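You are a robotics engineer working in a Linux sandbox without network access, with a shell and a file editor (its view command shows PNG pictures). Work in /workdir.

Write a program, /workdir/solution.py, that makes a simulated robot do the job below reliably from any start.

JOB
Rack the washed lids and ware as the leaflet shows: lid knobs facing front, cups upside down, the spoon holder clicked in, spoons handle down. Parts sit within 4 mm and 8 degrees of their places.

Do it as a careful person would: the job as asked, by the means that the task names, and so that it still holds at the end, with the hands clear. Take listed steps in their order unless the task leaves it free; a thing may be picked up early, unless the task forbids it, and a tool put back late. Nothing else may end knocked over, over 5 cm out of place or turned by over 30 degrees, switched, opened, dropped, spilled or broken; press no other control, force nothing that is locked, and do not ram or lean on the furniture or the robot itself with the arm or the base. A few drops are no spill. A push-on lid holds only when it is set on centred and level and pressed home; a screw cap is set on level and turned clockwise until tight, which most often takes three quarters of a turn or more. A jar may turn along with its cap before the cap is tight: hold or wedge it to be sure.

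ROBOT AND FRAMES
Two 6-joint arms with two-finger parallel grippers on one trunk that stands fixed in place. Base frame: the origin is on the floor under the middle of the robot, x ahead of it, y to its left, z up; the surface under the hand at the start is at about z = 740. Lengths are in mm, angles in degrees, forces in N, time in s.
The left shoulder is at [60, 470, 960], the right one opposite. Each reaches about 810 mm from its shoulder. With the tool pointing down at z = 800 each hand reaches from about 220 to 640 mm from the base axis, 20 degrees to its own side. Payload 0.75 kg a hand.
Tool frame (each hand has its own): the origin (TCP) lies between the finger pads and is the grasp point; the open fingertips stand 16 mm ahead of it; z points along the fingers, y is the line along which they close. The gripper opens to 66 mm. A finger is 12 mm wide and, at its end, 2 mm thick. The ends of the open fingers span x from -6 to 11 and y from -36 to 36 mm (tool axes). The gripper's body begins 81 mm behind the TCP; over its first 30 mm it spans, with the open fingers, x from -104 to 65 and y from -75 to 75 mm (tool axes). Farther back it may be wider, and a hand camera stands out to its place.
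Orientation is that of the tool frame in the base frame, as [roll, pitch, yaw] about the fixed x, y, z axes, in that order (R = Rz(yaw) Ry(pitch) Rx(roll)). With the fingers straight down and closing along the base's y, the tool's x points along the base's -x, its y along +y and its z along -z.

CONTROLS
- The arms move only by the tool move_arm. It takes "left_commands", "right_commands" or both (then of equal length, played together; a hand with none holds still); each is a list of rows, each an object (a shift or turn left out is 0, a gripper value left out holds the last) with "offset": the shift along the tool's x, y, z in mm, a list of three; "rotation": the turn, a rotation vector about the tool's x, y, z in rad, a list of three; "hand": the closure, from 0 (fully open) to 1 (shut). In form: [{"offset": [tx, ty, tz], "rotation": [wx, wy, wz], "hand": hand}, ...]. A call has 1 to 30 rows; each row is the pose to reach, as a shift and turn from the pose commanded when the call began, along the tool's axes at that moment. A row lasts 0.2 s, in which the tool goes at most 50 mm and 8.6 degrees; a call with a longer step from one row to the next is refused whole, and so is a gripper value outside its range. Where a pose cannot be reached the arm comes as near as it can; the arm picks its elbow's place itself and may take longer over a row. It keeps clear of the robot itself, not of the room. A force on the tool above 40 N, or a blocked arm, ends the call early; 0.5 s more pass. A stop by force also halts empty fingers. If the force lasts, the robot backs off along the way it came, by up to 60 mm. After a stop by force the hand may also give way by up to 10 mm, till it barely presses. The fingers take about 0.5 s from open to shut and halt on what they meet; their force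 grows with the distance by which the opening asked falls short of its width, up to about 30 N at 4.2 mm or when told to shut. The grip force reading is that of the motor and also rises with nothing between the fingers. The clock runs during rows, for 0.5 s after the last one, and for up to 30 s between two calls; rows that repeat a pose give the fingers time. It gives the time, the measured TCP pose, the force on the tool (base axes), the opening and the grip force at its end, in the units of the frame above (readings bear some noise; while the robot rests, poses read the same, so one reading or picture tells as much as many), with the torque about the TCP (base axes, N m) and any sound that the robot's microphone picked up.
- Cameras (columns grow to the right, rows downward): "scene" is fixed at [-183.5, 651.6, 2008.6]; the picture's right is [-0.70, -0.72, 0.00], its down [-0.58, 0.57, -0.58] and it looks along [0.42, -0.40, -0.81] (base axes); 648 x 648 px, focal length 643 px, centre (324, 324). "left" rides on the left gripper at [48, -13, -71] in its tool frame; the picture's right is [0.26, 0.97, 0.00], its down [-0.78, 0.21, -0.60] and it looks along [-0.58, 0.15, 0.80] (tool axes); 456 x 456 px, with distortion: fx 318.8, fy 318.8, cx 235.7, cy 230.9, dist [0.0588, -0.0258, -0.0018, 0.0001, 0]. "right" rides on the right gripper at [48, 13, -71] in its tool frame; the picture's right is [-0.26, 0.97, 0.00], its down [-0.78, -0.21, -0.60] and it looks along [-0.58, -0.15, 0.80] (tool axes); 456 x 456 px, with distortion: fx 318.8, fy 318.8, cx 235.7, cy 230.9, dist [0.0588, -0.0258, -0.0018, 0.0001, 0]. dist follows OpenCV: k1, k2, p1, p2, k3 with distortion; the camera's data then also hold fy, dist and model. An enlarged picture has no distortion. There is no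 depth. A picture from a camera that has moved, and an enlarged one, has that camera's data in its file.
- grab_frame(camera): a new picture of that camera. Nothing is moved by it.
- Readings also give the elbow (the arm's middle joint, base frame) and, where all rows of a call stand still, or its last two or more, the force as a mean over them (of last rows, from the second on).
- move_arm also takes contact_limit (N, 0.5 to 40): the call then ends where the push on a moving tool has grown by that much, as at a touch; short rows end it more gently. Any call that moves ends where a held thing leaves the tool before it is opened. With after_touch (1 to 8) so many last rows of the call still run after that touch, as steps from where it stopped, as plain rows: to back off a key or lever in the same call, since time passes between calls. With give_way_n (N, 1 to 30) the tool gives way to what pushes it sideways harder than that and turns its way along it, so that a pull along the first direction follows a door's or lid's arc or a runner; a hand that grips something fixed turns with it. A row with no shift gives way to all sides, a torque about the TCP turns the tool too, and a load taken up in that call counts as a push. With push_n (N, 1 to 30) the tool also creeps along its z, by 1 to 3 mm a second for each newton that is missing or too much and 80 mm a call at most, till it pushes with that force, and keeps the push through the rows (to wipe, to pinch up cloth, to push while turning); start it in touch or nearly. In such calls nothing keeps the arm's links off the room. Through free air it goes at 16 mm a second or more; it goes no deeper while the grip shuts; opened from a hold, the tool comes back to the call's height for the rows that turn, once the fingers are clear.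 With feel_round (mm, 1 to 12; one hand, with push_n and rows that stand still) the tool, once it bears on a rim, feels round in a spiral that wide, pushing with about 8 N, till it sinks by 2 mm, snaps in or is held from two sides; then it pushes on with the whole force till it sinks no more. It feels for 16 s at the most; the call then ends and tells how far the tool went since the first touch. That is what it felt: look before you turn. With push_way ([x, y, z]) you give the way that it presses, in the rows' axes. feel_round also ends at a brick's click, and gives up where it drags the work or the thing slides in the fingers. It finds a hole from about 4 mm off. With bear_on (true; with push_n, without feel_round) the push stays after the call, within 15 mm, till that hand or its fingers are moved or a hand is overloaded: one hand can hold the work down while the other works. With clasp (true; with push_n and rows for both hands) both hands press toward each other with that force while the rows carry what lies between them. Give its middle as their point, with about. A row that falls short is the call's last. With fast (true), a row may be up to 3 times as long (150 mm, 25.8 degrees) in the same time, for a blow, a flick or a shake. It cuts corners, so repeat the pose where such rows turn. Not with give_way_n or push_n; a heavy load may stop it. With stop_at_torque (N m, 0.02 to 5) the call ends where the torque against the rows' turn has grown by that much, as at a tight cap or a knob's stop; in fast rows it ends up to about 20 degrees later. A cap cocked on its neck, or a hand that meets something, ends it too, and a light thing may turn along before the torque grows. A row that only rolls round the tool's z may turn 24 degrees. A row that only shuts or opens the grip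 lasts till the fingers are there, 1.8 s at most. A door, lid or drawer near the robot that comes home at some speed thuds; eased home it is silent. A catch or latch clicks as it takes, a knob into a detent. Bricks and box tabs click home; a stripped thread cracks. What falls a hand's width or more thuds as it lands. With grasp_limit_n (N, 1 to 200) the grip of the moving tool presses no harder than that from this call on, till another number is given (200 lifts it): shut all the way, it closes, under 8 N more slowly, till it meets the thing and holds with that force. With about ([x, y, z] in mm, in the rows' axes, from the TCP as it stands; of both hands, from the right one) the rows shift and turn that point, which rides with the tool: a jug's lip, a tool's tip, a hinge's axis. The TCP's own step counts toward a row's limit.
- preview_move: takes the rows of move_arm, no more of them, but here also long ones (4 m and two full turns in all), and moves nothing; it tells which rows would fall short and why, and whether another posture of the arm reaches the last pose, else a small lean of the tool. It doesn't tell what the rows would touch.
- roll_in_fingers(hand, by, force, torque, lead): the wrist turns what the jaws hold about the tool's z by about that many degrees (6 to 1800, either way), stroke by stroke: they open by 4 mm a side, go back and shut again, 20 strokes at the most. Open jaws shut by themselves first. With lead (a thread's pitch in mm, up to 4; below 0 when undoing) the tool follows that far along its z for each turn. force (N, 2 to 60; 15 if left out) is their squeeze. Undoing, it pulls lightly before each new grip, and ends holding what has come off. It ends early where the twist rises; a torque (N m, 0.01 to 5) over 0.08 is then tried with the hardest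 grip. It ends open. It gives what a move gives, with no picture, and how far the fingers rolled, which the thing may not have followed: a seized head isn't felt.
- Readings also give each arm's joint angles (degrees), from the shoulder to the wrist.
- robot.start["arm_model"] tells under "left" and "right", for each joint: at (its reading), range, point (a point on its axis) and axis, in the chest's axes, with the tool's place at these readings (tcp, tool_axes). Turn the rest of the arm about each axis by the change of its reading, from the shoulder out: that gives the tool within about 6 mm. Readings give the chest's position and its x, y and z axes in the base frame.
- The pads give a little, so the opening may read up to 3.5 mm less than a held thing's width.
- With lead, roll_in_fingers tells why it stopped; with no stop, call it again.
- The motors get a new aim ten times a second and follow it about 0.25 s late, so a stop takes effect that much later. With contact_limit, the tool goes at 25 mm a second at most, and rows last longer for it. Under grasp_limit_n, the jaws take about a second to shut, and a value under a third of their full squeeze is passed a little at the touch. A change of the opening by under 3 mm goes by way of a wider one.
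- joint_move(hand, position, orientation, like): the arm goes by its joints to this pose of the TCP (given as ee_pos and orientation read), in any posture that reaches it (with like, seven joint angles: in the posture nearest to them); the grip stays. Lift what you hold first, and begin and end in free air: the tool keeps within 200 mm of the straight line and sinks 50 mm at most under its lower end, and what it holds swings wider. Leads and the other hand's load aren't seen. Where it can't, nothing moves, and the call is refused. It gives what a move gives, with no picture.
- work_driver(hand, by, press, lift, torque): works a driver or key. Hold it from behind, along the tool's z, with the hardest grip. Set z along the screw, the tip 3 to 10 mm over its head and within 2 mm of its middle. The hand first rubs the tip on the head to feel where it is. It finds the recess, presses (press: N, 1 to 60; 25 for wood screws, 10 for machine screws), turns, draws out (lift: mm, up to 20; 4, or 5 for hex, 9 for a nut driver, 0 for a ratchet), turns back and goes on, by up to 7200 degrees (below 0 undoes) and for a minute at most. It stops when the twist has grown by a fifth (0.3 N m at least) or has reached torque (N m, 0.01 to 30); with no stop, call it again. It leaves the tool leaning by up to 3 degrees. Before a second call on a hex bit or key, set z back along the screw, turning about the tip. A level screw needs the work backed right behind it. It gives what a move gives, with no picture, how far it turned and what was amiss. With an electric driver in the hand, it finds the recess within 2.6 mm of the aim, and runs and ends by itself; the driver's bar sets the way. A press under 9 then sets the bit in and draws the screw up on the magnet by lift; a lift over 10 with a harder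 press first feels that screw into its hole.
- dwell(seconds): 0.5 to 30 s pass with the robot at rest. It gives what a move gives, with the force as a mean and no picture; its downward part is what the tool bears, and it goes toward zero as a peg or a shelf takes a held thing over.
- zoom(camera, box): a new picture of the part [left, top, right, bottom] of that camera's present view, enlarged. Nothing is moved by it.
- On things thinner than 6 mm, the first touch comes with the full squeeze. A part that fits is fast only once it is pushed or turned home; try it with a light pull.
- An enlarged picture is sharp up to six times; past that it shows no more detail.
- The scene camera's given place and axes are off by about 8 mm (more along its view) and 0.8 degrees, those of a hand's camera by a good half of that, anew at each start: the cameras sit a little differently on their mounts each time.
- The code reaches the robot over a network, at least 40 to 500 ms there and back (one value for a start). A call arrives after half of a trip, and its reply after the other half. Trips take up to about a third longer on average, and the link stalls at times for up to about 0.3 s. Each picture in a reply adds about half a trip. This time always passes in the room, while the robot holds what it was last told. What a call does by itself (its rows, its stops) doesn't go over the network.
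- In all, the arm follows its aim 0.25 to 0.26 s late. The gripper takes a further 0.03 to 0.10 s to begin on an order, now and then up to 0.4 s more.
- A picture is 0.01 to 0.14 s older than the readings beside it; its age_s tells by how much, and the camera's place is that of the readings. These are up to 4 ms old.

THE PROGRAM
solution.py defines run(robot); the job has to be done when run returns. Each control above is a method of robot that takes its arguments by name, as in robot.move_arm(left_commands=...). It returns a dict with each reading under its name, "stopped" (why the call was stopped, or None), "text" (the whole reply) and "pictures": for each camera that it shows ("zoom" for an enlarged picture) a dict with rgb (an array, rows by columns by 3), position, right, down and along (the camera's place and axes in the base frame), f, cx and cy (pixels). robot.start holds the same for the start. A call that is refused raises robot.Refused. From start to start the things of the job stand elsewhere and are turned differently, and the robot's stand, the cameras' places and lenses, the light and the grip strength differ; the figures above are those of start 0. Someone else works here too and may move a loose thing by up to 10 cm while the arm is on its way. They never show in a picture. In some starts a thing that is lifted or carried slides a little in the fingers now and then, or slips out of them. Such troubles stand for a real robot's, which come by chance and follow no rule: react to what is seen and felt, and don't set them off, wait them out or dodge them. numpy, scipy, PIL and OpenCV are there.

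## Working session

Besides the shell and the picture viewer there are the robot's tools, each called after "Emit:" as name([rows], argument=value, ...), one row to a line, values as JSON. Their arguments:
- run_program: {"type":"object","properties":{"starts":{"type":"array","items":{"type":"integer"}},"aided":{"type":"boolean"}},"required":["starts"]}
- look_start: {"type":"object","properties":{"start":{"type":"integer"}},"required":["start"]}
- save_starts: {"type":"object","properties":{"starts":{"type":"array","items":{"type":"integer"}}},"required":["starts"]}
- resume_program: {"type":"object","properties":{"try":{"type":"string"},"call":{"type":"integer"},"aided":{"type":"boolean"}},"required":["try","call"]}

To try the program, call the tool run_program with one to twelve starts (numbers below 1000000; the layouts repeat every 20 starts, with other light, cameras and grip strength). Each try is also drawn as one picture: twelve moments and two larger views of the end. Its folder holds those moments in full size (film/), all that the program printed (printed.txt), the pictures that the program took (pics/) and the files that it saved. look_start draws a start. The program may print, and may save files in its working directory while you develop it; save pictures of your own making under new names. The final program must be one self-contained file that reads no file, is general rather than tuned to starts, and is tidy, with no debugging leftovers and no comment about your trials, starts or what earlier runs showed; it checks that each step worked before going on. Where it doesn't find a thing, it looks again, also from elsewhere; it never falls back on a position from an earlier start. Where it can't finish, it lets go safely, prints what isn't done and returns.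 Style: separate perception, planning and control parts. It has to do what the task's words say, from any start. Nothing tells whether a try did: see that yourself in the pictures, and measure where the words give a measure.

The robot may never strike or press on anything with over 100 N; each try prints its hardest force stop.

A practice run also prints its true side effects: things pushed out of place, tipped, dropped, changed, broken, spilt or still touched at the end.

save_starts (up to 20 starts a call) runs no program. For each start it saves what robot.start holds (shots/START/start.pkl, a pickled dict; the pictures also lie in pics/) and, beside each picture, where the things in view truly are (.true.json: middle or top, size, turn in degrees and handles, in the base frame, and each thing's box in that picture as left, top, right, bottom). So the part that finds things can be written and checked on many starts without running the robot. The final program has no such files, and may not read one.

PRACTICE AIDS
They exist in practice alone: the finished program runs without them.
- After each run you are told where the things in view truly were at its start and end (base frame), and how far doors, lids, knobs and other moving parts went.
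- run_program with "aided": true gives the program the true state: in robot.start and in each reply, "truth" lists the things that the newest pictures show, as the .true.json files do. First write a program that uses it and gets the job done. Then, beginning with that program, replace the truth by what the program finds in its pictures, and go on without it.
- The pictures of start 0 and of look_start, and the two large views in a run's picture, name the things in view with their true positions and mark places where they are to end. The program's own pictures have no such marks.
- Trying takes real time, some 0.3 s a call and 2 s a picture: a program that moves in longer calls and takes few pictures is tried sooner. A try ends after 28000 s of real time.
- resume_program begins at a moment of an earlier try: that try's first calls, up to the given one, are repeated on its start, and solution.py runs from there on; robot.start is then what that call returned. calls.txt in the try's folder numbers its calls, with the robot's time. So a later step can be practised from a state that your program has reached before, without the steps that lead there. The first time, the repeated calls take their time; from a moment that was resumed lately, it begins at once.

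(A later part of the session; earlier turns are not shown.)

```bash
cd /workdir; ls dev dev/src runs; wc -l dev/src/*.py
```

```text
dev:
C0.pkl
C15.pkl
C2.pkl
base0.py
base1.py
build.sh
cal.pkl
d1.py
d2.py
dbg.py
dv.py
e1.py
e2.py
f1.py
f2.py
f3.py
g1.py
g2.py
g3.py
k1.pkl
k1.py
k2.py
kin.py
lib.py
logm.py
m1.py
m2.py
mk.py
mont.py
p1.py
p2.py
p3.py
p4.py
p5.py
p6.py
prof.py
rk0.py
rk1.pkl
rk1.py
rk2.pkl
rk2.py
rk3.pkl
rk3.py
s1.py
sf.py
src
t1.py
vlib.py
x1.py
x2.py

dev/src:
10_geometry.py
20_robot.py
30_things.py
40_perception.py
45_finding.py
50_planning.py
55_grips.py
60_control.py
70_job.py

runs:
002_start1
003_start0
004_start0
005_start0
005_start15
005_start2
006_start0
007_start0
008_start0
009_start0
010_start15
010_start2
010_start31
010_start38
010_start65
010_start9
011_start3
012_start3
013_start3
  210 dev/src/10_geometry.py
  125 dev/src/20_robot.py
  214 dev/src/30_things.py
  292 dev/src/40_perception.py
   68 dev/src/45_finding.py
  218 dev/src/50_planning.py
  123 dev/src/55_grips.py
  171 dev/src/60_control.py
  284 dev/src/70_job.py
 1705 total
```

```bash
cd /workdir/dev; cat src/10_geometry.py src/20_robot.py src/30_things.py
```

```text
"""Racks a plate, three lids, a spoon holder, four spoons, three tumblers and two bowls as the leaflet shows.

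Parts of this file: geometry, measures, perception, planning, control, and the job itself.
Lengths are in mm, angles in degrees unless a name says otherwise; poses are 4 x 4 matrices.
"""
import itertools
import math

import cv2
import numpy as np
from scipy import ndimage
from scipy.sparse import csgraph
from scipy.spatial.transform import Rotation

# ======================================================================================================================
# Geometry
# ======================================================================================================================

EX, EY, EZ = np.eye(3)
DEG = math.pi / 180
norm = np.linalg.norm


def unit(v):
    v = np.asarray(v, float)
    return v / np.maximum(norm(v, axis=-1, keepdims=True), 1e-9)


def shift(x=0.0, y=0.0, z=0.0):
    pose = np.eye(4)
    pose[:3, 3] = x, y, z
    return pose


def turn(axis, angle):
    """Rotation about the axis 0, 1 or 2; an array of angles gives an array of poses."""
    angle = np.asarray(angle, float) * DEG
    i, j = (axis + 1) % 3, (axis + 2) % 3
    pose = np.zeros(angle.shape + (4, 4))
    pose[..., axis, axis] = pose[..., 3, 3] = 1
    pose[..., i, i] = pose[..., j, j] = np.cos(angle)
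    pose[..., j, i] = np.sin(angle)
    pose[..., i, j] = -pose[..., j, i]
    return pose


def rot_x(angle):
    return turn(0, angle)


def rot_y(angle):
    return turn(1, angle)


def rot_z(angle):
    return turn(2, angle)


def frame(origin, z, x=None):
    """The pose at origin whose z is the given one and whose x is nearest to the given one."""
    z = unit(z)
    if x is None:
        x = EX if abs(z[0]) < 0.9 else EY
    y = unit(np.cross(z, x))
    pose = shift(*origin)
    pose[:3, :3] = np.c_[np.cross(y, z), y, z]
    return pose


def inverse(pose):
    out = np.zeros_like(pose)
    out[..., :3, :3] = np.swapaxes(pose[..., :3, :3], -1, -2)
    out[..., :3, 3] = -np.einsum("...ij,...j->...i", out[..., :3, :3], pose[..., :3, 3])
    out[..., 3, 3] = 1
    return out


def apply(pose, points):
    """Points (n, 3) under one pose or under each of many; a single point (3,) under one pose."""
    points = np.asarray(points, float)
    if points.ndim == 1:
        return pose[..., :3, :3] @ points + pose[..., :3, 3]
    return points @ np.swapaxes(pose[..., :3, :3], -1, -2) + pose[..., None, :3, 3]


def from_twist(twist):
    """Pose from [shift, rotation vector in degrees]."""
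    twist = np.asarray(twist, float)
    pose = np.zeros(twist.shape[:-1] + (4, 4))
    pose[..., :3, :3] = Rotation.from_rotvec(twist[..., 3:] * DEG).as_matrix()
    pose[..., :3, 3] = twist[..., :3]
    pose[..., 3, 3] = 1
    return pose


def to_twist(pose):
    return np.concatenate([pose[..., :3, 3], Rotation.from_matrix(pose[..., :3, :3]).as_rotvec() / DEG], -1)


def between(a, b, share):
    """The pose that share of the straight way from a to b."""
    return a @ from_twist(np.multiply.outer(share, to_twist(inverse(a) @ b)))


def angle_between(a, b):
    return math.acos(np.clip(unit(a) @ unit(b), -1, 1)) / DEG


def heading(pose):
    return math.atan2(pose[1, 0], pose[0, 0]) / DEG


def circle(count):
    angle = (np.arange(count) + 0.5) * 2 * math.pi / count
    return np.c_[np.cos(angle), np.sin(angle), np.zeros(count)]


def grid(*ranges):
    return np.array(list(itertools.product(*ranges)), float)


class Solids:
    """A set of boxes and cylinders, for distances and lines of sight. A cylinder's axis is its own z."""

    def __init__(self, poses=(), halves=(), rounds=()):
        self.poses = np.reshape(poses, (-1, 4, 4))
        self.halves = np.reshape(halves, (-1, 3))
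        self.rounds = np.array(rounds, bool)

    @staticmethod
    def box(corner, opposite):
        corner, opposite = np.array(corner, float), np.array(opposite, float)
        return Solids(shift(*(corner + opposite) / 2), abs(opposite - corner) / 2, [False])

    @staticmethod
    def rod(start, end, radius):
        start, end = np.array(start, float), np.array(end, float)
        return Solids(frame((start + end) / 2, end - start), [radius, radius, norm(end - start) / 2], [True])

    @staticmethod
    def disc(radius, low, high):
        return Solids.rod([0, 0, low], [0, 0, high], radius)

    @staticmethod
    def join(parts):
        parts = [Solids(), *parts]
        return Solids(*(np.concatenate([getattr(p, key) for p in parts]) for key in ("poses", "halves", "rounds")))

    def __add__(self, other):
        return Solids.join([self, other])

    def moved(self, pose):
        return Solids(pose @ self.poses, self.halves, self.rounds)

    def grown(self, by):
        return Solids(self.poses, np.maximum(self.halves + by, 0.01), self.rounds)

    def only(self, chosen):
        return Solids(self.poses[chosen], self.halves[chosen], self.rounds[chosen])

    def _local(self, points):
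        return (points[None] - self.poses[:, None, :3, 3]) @ self.poses[:, :3, :3]

    def distances(self, points):
        """Signed distance of each point from each solid, as (solids, points)."""
        local = abs(self._local(points))
        local[self.rounds, :, 0] = np.hypot(local[self.rounds, :, 0], local[self.rounds, :, 1])
        local[self.rounds, :, 1] = -1e6
        local -= self.halves[:, None]
        return norm(np.maximum(local, 0), axis=2) + np.minimum(local.max(2), 0)

    def gap(self, balls, far=60.0):
        """The least distance, at most far, from balls given as rows [x, y, z, radius]."""
        if not len(balls) or not len(self.rounds):
            return far
        middle = (balls[:, :3].min(0) + balls[:, :3].max(0)) / 2
        extent = (norm(balls[:, :3] - middle, axis=1) + balls[:, 3]).max()
        near = self.only(self.distances(middle[None])[:, 0] < extent + far)
        return float((near.distances(balls[:, :3]) - balls[:, 3]).min(initial=far))

    def hide(self, eye, points):
        """Which of the points are hidden from the eye."""
        if not len(points) or not len(self.rounds):
            return np.zeros(len(points), bool)
        start = self._local(eye[None])
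        way = self._local(points) - start
        way[abs(way) < 1e-9] = 1e-9
        first, second = (-self.halves[:, None] - start) / way, (self.halves[:, None] - start) / way
        enter, leave = np.minimum(first, second).max(2), np.maximum(first, second).min(2)
        a = (way[..., :2] ** 2).sum(2)
        b = (way[..., :2] * start[..., :2]).sum(2)
        root = b * b - a * ((start[..., :2] ** 2).sum(2) - self.halves[:, :1] ** 2)
        half = np.sqrt(np.maximum(root, 0))
        rounds = self.rounds[:, None]
        enter = np.where(rounds, np.maximum(enter, (-b - half) / a), enter)
        leave = np.where(rounds, np.minimum(leave, (-b + half) / a), leave)
        return ((enter < leave) & (enter < 1) & (leave > 0)).any(0)


def ball_chain(start, end, first_radius, last_radius, count):
    share = np.linspace(0, 1, count)[:, None]
    return (1 - share) * np.r_[start, first_radius] + share * np.r_[end, last_radius]


def ball_ring(radius, height, ball, count):
    return np.c_[circle(count) * radius + [0, 0, height], np.full(count, ball)]


def move_balls(pose, balls):
    return np.c_[apply(pose, balls[:, :3]), balls[:, 3]]


# ======================================================================================================================
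# Measures of the robot
# ======================================================================================================================

SIDES = ("left", "right")
MIRROR = {"left": -1, "right": 1}
DOWN = rot_y(180)
JOINT_LOW = np.array([-175.0, -104, 2, -175, -105, -175])
JOINT_HIGH = np.array([175.0, 70, 178, 175, 126, 175])
JOINT_AXES = (2, 1, 1, 0, 1, 0)
UPPER_ARM, ELBOW_OFFSET, FOREARM, HAND_LENGTH = 300.0, 59.55, 300.0, 200.0
LINKS = [np.eye(4), np.eye(4), shift(ELBOW_OFFSET, 0, UPPER_ARM) @ rot_y(-90), shift(200), shift(100), shift(70)]
FLANGE_TO_TOOL = shift(130) @ rot_y(90)
LINK_MASSES = [(1, 0.79, (20, 0, 260)), (2, 0.32, (105, 0, 0)), (3, 0.41, (51, 0, 0)), (4, 0.115, (47, 0, 10)),
               (5, 0.59, (66, 0, 14))]
FULL_OPENING = 66.0
FINGERTIP, PAD_MIDDLE = 16.0, 2.5  # along the tool's z and x


def other(side):
    return SIDES[1 - SIDES.index(side)]


def shoulder_pose(side):
    return shift(60, -470 * MIRROR[side], 960)


def camera_mount(side):
    """A hand camera's nominal pose in the tool frame."""
    sign = MIRROR[side]
    return frame([48.0, 12.7 * sign, -70.7], [-0.5767, -0.1528 * sign, 0.8026], [-0.2561 * sign, 0.9666, 0])


def link_poses(joints):
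    """Poses of the six links and the tool in the shoulder's frame, as (..., 7, 4, 4)."""
    joints = np.asarray(joints, float)
    poses, pose = [], np.eye(4)
    for i, (link, axis) in enumerate(zip(LINKS, JOINT_AXES)):
        pose = pose @ link @ turn(axis, joints[..., i])
        poses.append(pose)
    return np.stack(poses + [pose @ FLANGE_TO_TOOL], -3)


def tool_pose(joints):
    return link_poses(joints)[..., 6, :, :]


def solve_joints(pose):
    """Both wrist postures (..., 2, 6) that give a tool pose in the shoulder's frame; NaN where it is out of reach."""
    wrist = pose[..., :3, 3] - HAND_LENGTH * pose[..., :3, 2]
    out = np.hypot(wrist[..., 0], wrist[..., 1])
    span = np.hypot(out, wrist[..., 2])
    upper, bend = math.hypot(UPPER_ARM, ELBOW_OFFSET), math.atan2(ELBOW_OFFSET, UPPER_ARM) / DEG
    span = np.where((span > 30) & (span < upper + FOREARM), span, np.nan)
    waist = np.arctan2(wrist[..., 1], wrist[..., 0]) / DEG
    rise = np.arctan2(wrist[..., 2], out) + np.arccos((upper ** 2 + span ** 2 - FOREARM ** 2) / (2 * upper * span))
    shoulder = 90 - bend - rise / DEG
    elbow = 180 + bend - np.arccos((upper ** 2 + FOREARM ** 2 - span ** 2) / (2 * upper * FOREARM)) / DEG
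    rest = rot_y(90 - shoulder - elbow) @ rot_z(-waist) @ pose @ rot_y(-90)
    return np.stack([np.stack([waist, shoulder, elbow,
                               np.arctan2(sign * rest[..., 1, 0], -sign * rest[..., 2, 0]) / DEG,
                               sign * np.arccos(np.clip(rest[..., 0, 0], -1, 1)) / DEG,
                               np.arctan2(sign * rest[..., 0, 1], sign * rest[..., 0, 2]) / DEG], -1)
                     for sign in (1, -1)], -2)


def nearest_joints(pose, near):
    """The posture for a pose that is nearest to the given one, its rolls unwrapped towards it."""
    options = near + (solve_joints(pose) - near + 180) % 360 - 180
    return options[np.argmin(np.nan_to_num(abs(options - near).sum(1), nan=1e9))]


def gravity_torques(joints):
    """What the arm's own weight puts on each joint, in N m."""
    poses = link_poses(joints)
    torques = np.zeros(6)
    for link, mass, centre in LINK_MASSES:
        levers = (apply(poses[link], centre) - poses[:link + 1, :3, 3]) / 1000
        axes = poses[np.arange(link + 1), :3, JOINT_AXES[:link + 1]]
        torques[:link + 1] += (np.cross(levers, [0, 0, -9.81 * mass]) * axes).sum(1)
    return torques


def finger_struts(opening):
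    """Each finger is a wedge-shaped frame of two struts. Gives their tips, middles and roots in the tool frame."""
    return [np.array([[tip, sign * (opening / 2 + 1.3), 14.0], [middle, sign * (opening / 2 + 7), -10],
                      [root, sign * (opening / 2 + 16), -52]])
            for sign in (-1, 1) for tip, middle, root in ((-1.0, -7.0, -18.0), (6.0, 12.0, 26.0))]


def finger_balls(opening):
    parts = []
    for tip, middle, root in finger_struts(opening):
        parts += [ball_chain(tip, middle, 2.0, 5.5, 7)[:-1], ball_chain(middle, root, 5.5, 10.0, 6)]
    side = opening / 2 + 15
    return np.vstack(parts + [np.c_[grid([-10, 16], [-side, side], [-68]), np.full(4, 13)]])


def hand_balls(side):
    """The gripper without its fingers: rail, motor, bracket and camera."""
    return np.vstack([np.c_[grid([-10, 14], np.linspace(-60, 60, 7), [-92]), np.full(14, 19)],
                      np.c_[grid([-21, 25], [-69, 69], [-83, -101]), np.full(8, 9)],
                      ball_chain([0, 0, -120], [0, 0, -200], 35, 36, 4), [[-48, 0, -120, 20]],
                      np.c_[grid([-91, -72], [-9, 9], [-110, -126]), np.full(8, 18)],
                      ball_chain([32, 13 * MIRROR[side], -85], [55, 13 * MIRROR[side], -81], 10, 14, 2)])


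def hand_solids(opening):
    """The gripper as something that blocks the view, in the tool frame."""
    parts = [Solids.box([-28, -76, -108], [32, 76, -76]), Solids.box([-108, -23, -140], [-40, 23, -95]),
             Solids.rod([0, 0, -108], [0, 0, -200], 35)]
    for tip, middle, root in finger_struts(opening):
        parts += [Solids.rod(tip + 3 * EZ, (tip + middle) / 2, 4.5), Solids.rod((tip + middle) / 2, middle, 7),
                  Solids.rod(middle, (middle + root) / 2, 9.5), Solids.rod((middle + root) / 2, root - 12 * EZ, 12)]
    return Solids.join(parts)


def limb_ends(links):
    """Upper arm, elbow and forearm as (start, end, radius), from the link poses."""
    bend = apply(links[1], [0, 0, UPPER_ARM])
    points = links[:, :3, 3]
    return [(points[1], bend, 40), (bend, points[2], 50), (points[2], apply(links[2], [240, 0, 0]), 42),
            (apply(links[2], [200, 0, 0]), apply(links[3], [125, 0, 0]), 46)]


# ======================================================================================================================
# Measures of the things. A thing's frame has z up and its origin in the middle of its foot; a spoon's lies in its middle.
# ======================================================================================================================

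class Shape:
    """What a thing looks like and what room it takes.

    lines:  samples of its edges: point, tangent, the normals of the two faces, whether it shows as a crease, and shade
            (1 where the thing is lighter than what lies beside it, -1 where darker, 0 where that is not known).
    flanks: its cones, whose outline depends on the eye: start, end, both radii, number of samples and shade.
    solids and balls: its bulk at rest and when carried; core: what of it hides its own edges.
    """

    def __init__(self, parts, solids, balls=None, core=None):
        self.lines = np.vstack([lines for lines, _ in parts])
        self.flanks = [flank for _, flanks in parts for flank in flanks]
        self.solids, self.balls, self.core = solids, balls, core or Solids()

    def edges(self, eye):
        """Points, tangents, outward directions and shades of the edges that an eye in the shape's frame sees."""
        lines = self.lines
        first, second = (((eye - lines[:, :3]) * lines[:, k:k + 3]).sum(1) > 0 for k in (6, 9))
        lines = lines[(first != second) | (first & (lines[:, 12] > 0))]
        rows = [np.c_[lines[:, :6], lines[:, 9:12] + lines[:, 6:9] * (1 - lines[:, 12:13]), lines[:, 13]]]
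        for start, end, low, high, count, shade in self.flanks:
            axis, length = unit(end - start), norm(end - start)
            level = (eye - start) @ axis
            toward = eye - start - level * axis
            cosine = (low + (high - low) * level / length) / max(norm(toward), 1e-6)
            for sign in (-1, 1) if abs(cosine) < 0.95 else ():
                out = cosine * unit(toward) + sign * math.sqrt(1 - cosine ** 2) * np.cross(axis, unit(toward))
                foot, head = start + low * out, end + high * out
                points = foot + ((np.arange(count) + 0.5) / count)[:, None] * (head - foot)
                rows.append(np.c_[points, np.tile(np.r_[unit(head - foot), out, shade], (count, 1))])
        rows = np.vstack(rows)
        rows = rows[~self.core.hide(eye, rows[:, :3] + 0.5 * rows[:, 6:9] + 2 * unit(eye - rows[:, :3]))]
        return rows[:, :3], rows[:, 3:6], rows[:, 6:9], rows[:, 9]


def edge_samples(points, tangents, first, second, crease, shade):
    return np.column_stack([np.broadcast_to(v, np.shape(points)) for v in (points, tangents, first, second)]
                           + [np.full(len(points), float(v)) for v in (crease, shade)])


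def lathe(profile, creases=(), shade=0, centre=(0, 0, 0), density=1.0):
    """The edges of a turned body. Its profile of (radius, height) runs upward on the outside."""
    profile, centre = np.array(profile, float), np.array(centre, float)
    steps = np.diff(profile, axis=0)
    normals = unit(steps[:, ::-1] * [1, -1])
    lines = [np.zeros((0, 14))]
    for i in range(1, len(profile) - 1):
        if i in creases or steps[i] @ normals[i - 1] < 0:
            out = circle(int(density * np.clip(1.5 * profile[i, 0], 24, 96)))
            first, second = (out * n[0] + EZ * n[1] for n in normals[i - 1:i + 1])
            lines.append(edge_samples(centre + out * profile[i, 0] + EZ * profile[i, 1], np.cross(EZ, out), first, second,
                                      i in creases, shade))
    flanks = [(centre + EZ * a[1], centre + EZ * b[1], a[0], b[0], int(density * (b[1] - a[1]) / 5), shade)
              for a, b in zip(profile, profile[1:]) if b[1] - a[1] > 20 and b[1] - a[1] > abs(b[0] - a[0])]
    return np.vstack(lines), flanks


def flat_outline(corners, spacing, shade=0, both_sides=False):
    """The edges of an upward face, whose corners run anticlockwise."""
    corners, lines = np.array(corners, float), []
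    for a, b in zip(corners, np.roll(corners, -1, 0)):
        count = max(1, round(norm(b - a) / spacing))
        points, out = a + ((np.arange(count) + 0.5) / count)[:, None] * (b - a), np.cross(unit(b - a), EZ)
        lines.append(edge_samples(points, unit(b - a), EZ, -EZ if both_sides else out, True, shade))
    return np.vstack(lines), []


def box_top(corner, opposite, spacing, shade=0):
    (x0, y0, _), (x1, y1, z) = np.minimum(corner, opposite), np.maximum(corner, opposite)
    return flat_outline([[x0, y0, z], [x1, y0, z], [x1, y1, z], [x0, y1, z]], spacing, shade)


# The rack's x points to the back and its y to the left; its origin lies on the counter under its middle.
RACK_FLOOR, RAIL_TOP, RAIL_SPREAD, SLOT_Y, BAR_THICKNESS = 14.0, 26.5, 35.0, 87.0, 6.0
SLOTS = [(111.8, 30.0, 77.0, 30.8, 92.7), (49.8, 21.0, 75.0, 30.6, 90.6),  # x, distance of the two bars,
         (-15.2, 21.0, 63.0, 29.3, 77.4), (-80.3, 21.0, 51.0, 27.5, 63.7)]  # half length, top of bars, top of posts
TALL_PEGS = [(51.7, -53.2), (51.7, -139.3), (-28.3, -139.3)]
SHORT_PEGS = [(-103.3, -53.3), (-103.3, -139.8)]
SEAT = np.array([115.8, -99.2, 0.0])
SEAT_TOP = 22.7


def make_rack():
    boxes, rods = [], []
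    for x, spacing, half, bar, post in SLOTS:
        for u in (x - spacing / 2, x + spacing / 2):
            boxes.append(([u - BAR_THICKNESS / 2, SLOT_Y - half, 6], [u + BAR_THICKNESS / 2, SLOT_Y + half, bar]))
            rods += [([u, SLOT_Y + v, bar - 8], [u, SLOT_Y + v, post], 3.05, 10) for v in (-half, half)]
    boxes += [([-110, SLOT_Y + v - 2, 6], [131, SLOT_Y + v + 2, RAIL_TOP]) for v in (-RAIL_SPREAD, RAIL_SPREAD)]
    for end in (-1, 1):
        boxes.append((SEAT + [-17.8, end * 71.25, 6], SEAT + [17.8, end * 74.85, SEAT_TOP]))
        boxes += [(SEAT + [u * 14.2, end * 49.8, 6], SEAT + [u * 17.8, end * 71.25, SEAT_TOP]) for u in (-1, 1)]
    for pegs, foot, shoulder, level, top, count in ((TALL_PEGS, 16.0, 10.8, 59.2, 67.0, 8), (SHORT_PEGS, 17.7, 13.8, 28.0, 35.4, 3)):
        for (x, y), way in itertools.product(pegs, (EX, EY, -EX, -EY)):
            rods.append(([x, y, 15] + foot * way, [x, y, level] + shoulder * way, 2.5, count))
            rods.append(([x, y, top] + way, [x, y, top] + 7 * way, 2.5, 2))
    parts = [box_top(a, b, 6, 1) for a, b in boxes]
    parts.append((np.zeros((0, 14)), [(np.array(a, float), np.array(b, float), r, r, count, 1) for a, b, r, count in rods]))
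    wires = Solids.join([Solids.box(a, b) for a, b in boxes] + [Solids.rod(a, b, r) for a, b, r, _ in rods])
    walls = Solids.join([Solids.box([-150, -190, 0], [150, 190, RACK_FLOOR])]
                        + [Solids.box([s * 141, -190, 0], [s * 150, 190, 36]) for s in (-1, 1)]
                        + [Solids.box([-150, s * 181, 0], [150, s * 190, 36]) for s in (-1, 1)])
    return Shape(parts, wires + walls, core=wires + walls.grown(-1).only(slice(1, None)))


def make_lid(radius, height):
    rim = [(radius - 12, 3), (radius - 1, 3.2), (radius, 5), (radius - 1, 6.8), (radius - 12, 7)]
    knob = [(r, height - d) for r, d in ((10.3, 16), (20.3, 10), (20.5, 7), (20.3, 4), (14, 0.4), (0, 0))]
    head = Solids.disc(20.5, height - 12, height) + Solids.disc(11, 20, height - 12) + Solids.disc(16.5, 10, height - 24)
    dome = Solids.disc(radius, 3, 8) + Solids.disc(radius - 13, 0, 12) + Solids.disc(0.55 * radius, 8, height - 33)
    balls = np.vstack([ball_ring(radius - 3, 5, 3, 64), ball_ring(radius - 16, 6, 6, 36), ball_ring(0.45 * radius, 11, 9, 12),
                       ball_ring(14, height - 6, 6.5, 10), [[0, 0, height - 24, 14]]])
    return Shape([lathe(rim), lathe(knob, shade=-1, density=2)], head + dome, balls, (head + dome).grown(-2.2))


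def make_cup(mouth, shoulder, top, height):
    """A tumbler or a bowl, upside down."""
    levels = np.linspace(0, height, round(height / 12) + 1)
    radii = np.interp(levels, [0, height - 2.6], [mouth, shoulder])
    solids = Solids.join(Solids.disc((r0 + r1) / 2, z0, z1) for r0, r1, z0, z1 in zip(radii, radii[1:], levels, levels[1:]))
    balls = np.vstack([ball_ring(r - 4, np.clip(z, 4, height - 4), 4, 18) for r, z in zip(radii, levels)])
    profile = [(0, 0), (mouth, 0), (shoulder, height - 2.6), (top, height), (0, height)]
    return Shape([lathe(profile, creases=(2, 3), density=1.5)], solids, balls)


def make_plate():
    profile = [(0, 0), (79.5, 0), (83, 2.7), (88, 15.9), (85, 16), (80.2, 3), (0, 3)]
    wall = Solids.join(Solids.box([82, -10, 0], [88, 10, 16]).moved(rot_z(a)) for a in range(0, 360, 12))
    balls = np.vstack([ball_ring(80, 3, 3, 64), ball_ring(85, 13, 3, 64), ball_ring(60, 4, 4, 24), ball_ring(30, 4, 4, 12)])
    lines, _ = lathe(profile, creases=(3, 4), density=1.5)
    return Shape([(lines, [])], Solids.disc(83, 0, 3) + wall, balls, Solids.disc(81, 0.5, 3) + Solids.disc(83, 3, 6))


TUBES = (-54.0, -18.0, 18.0, 54.0)
HOLDER_HEIGHT, HOLDER_BASE = 66.0, 8.0


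def make_holder():
    tube = [(12.6, HOLDER_BASE + 2), (12.6, 65), (11, HOLDER_HEIGHT), (7.75, 62.4), (7.75, 60)]
    parts = [lathe(tube, creases=(1, 3), centre=(x, 0, 0)) for x in TUBES]
    for lines, _ in parts:
        lines[:, 6:12] = np.tile(unit(lines[:, 6:9] + lines[:, 9:12] + 3 * EZ), 2)
    foot = [[-70.3, -13.4], [70.3, -13.4], [70.3, 13.4], [-70.3, 13.4]]
    lower, _ = flat_outline(np.c_[foot, np.full(4, 0.5)], 5)
    lower[:, 6:9], lower[:, 12] = -EZ, 0
    parts += [flat_outline(np.c_[foot, np.full(4, HOLDER_BASE - 0.4)], 5), (lower, [])]
    tubes = Solids.join(Solids.rod([x, 0, 0], [x, 0, HOLDER_HEIGHT], 12.6) for x in TUBES)
    rest = Solids.box([-70.5, -13.5, 0], [70.5, 13.5, HOLDER_BASE]) + Solids.box([-54, -2, 0], [54, 2, 62])
    balls = np.vstack([np.c_[grid(TUBES, [0], [20, 37, 54]), np.full(12, 12.6)],
                       np.c_[grid(np.linspace(-66.5, 66.5, 12), [-9.5, 9.5], [4]), np.full(24, 4)]])
    return Shape(parts, tubes + rest, balls, (tubes.moved(shift(z=-4)) + rest).grown(-0.5))


SPOON_HALF = 70.5


def make_spoon():
    handle = [(29, 3.2), (0, 4.3), (-67, 4.3), (-SPOON_HALF, 1.2)]
    angles = np.radians(np.linspace(-158, 158, 32))
    bowl = np.c_[50 + 20.5 * np.cos(angles), 13.3 * np.sin(angles)]
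    corners = np.vstack([handle, np.array(handle[::-1]) * [1, -1], bowl])
    solids = Solids.box([-SPOON_HALF, -4.3, -1], [30, 4.3, 1]) + Solids.rod([45, 0, -3], [45, 0, 3], 13.3) \
        + Solids.rod([58, 0, -3], [58, 0, 3], 12.3)
    balls = np.vstack([np.c_[grid(np.linspace(-68.5, 28, 17), [-2.3, 2.3], [0]), np.full(34, 2)],
                       np.c_[(bowl[::2] - [50, 0]) * 0.82 + [50, 0], np.zeros(16), np.full(16, 3)]])
    return Shape([flat_outline(np.c_[corners, np.zeros(len(corners))], 3.5, both_sides=True)], solids, balls)


RACK = make_rack()
LID_SIZES = {"large lid": (86.0, 54.2), "medium lid": (74.0, 51.8), "small lid": (62.0, 49.4)}
CUP_SIZES = {"tumbler": (31.0, 23.25, 20.0, 85.0), "bowl": (29.0, 24.9, 22.0, 34.0)}
SHAPES = {"plate": make_plate(), "holder": make_holder(), "spoon": make_spoon(),
          **{kind: make_lid(*size) for kind, size in LID_SIZES.items()},
          **{kind: make_cup(*size) for kind, size in CUP_SIZES.items()}}
COUNTER, TRAY = 740.0, 4.0
REST_HEIGHTS = {"spoon": 15.0, "tumbler": 2.0, "bowl": 2.0}  # a spoon lies on rails, a cup on a tray or beside it

# The parts that show best from above: their heights over the thing's foot, and the headings that look different.
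MARK_LEVELS = {"plate": (15,), "holder": (64,), "spoon": (0,), "tumbler": (84,), "bowl": (33,),
               **{kind: (5, height - 6) for kind, (_, height) in LID_SIZES.items()}}
HEADINGS = {"holder": range(0, 180, 4), "spoon": range(0, 360, 4)}
LEAST_SUPPORT = {"tumbler": 0.55, "bowl": 0.58, "spoon": 0.76, "holder": 0.77}  # bare steel mirrors what lies beside it
WARE = {"left": {"large lid": 1, "medium lid": 1, "small lid": 1, "tumbler": 3},
        "right": {"plate": 1, "holder": 1, "bowl": 2, "spoon": 4}}


class Place:
    """Where a thing is to go, as a pose in the rack's frame, and from how high it is let down there.

    What stands on edge falls against one side of its slot. It is set down nearer to that side, so that it stays upright.
    """

    def __init__(self, kind, name, pose, rise, nearer=0.0):
        self.kind, self.name, self.pose, self.rise, self.aim = kind, name, pose, rise, shift(nearer) @ pose


def leaflet_places():
    """The places in the leaflet's order."""
    on_edge = [("plate", 8.0, 107.0, 55, 2.2), ("large lid", 3.5, 105.0, 55, -2.2), ("medium lid", 3.5, 92.0, 50, -2.2),
               ("small lid", 3.5, 78.0, 45, -2.2)]
    slots = [Place(kind, f"slot {i + 1}", shift(SLOTS[i][0] + behind, SLOT_Y, height) @ rot_y(-90), rise, nearer)
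             for i, (kind, behind, height, rise, nearer) in enumerate(on_edge)]
    seat = shift(*SEAT) @ shift(z=RACK_FLOOR) @ rot_z(90)
    tubes = [Place("spoon", f"tube {i + 1}", seat @ shift(x, 0, HOLDER_BASE + SPOON_HALF) @ rot_z(-90) @ rot_y(-90), 72)
             for i, x in enumerate(TUBES[::-1])]
    tall = [Place("tumbler", f"tall peg {i + 1}", shift(x, y, RACK_FLOOR), 70) for i, (x, y) in enumerate(TALL_PEGS)]
    short = [Place("bowl", f"short peg {i + 1}", shift(x, y, RACK_FLOOR), 40) for i, (x, y) in enumerate(SHORT_PEGS)]
    return slots + [Place("holder", "seat", seat, 25)] + tubes + tall + short
```

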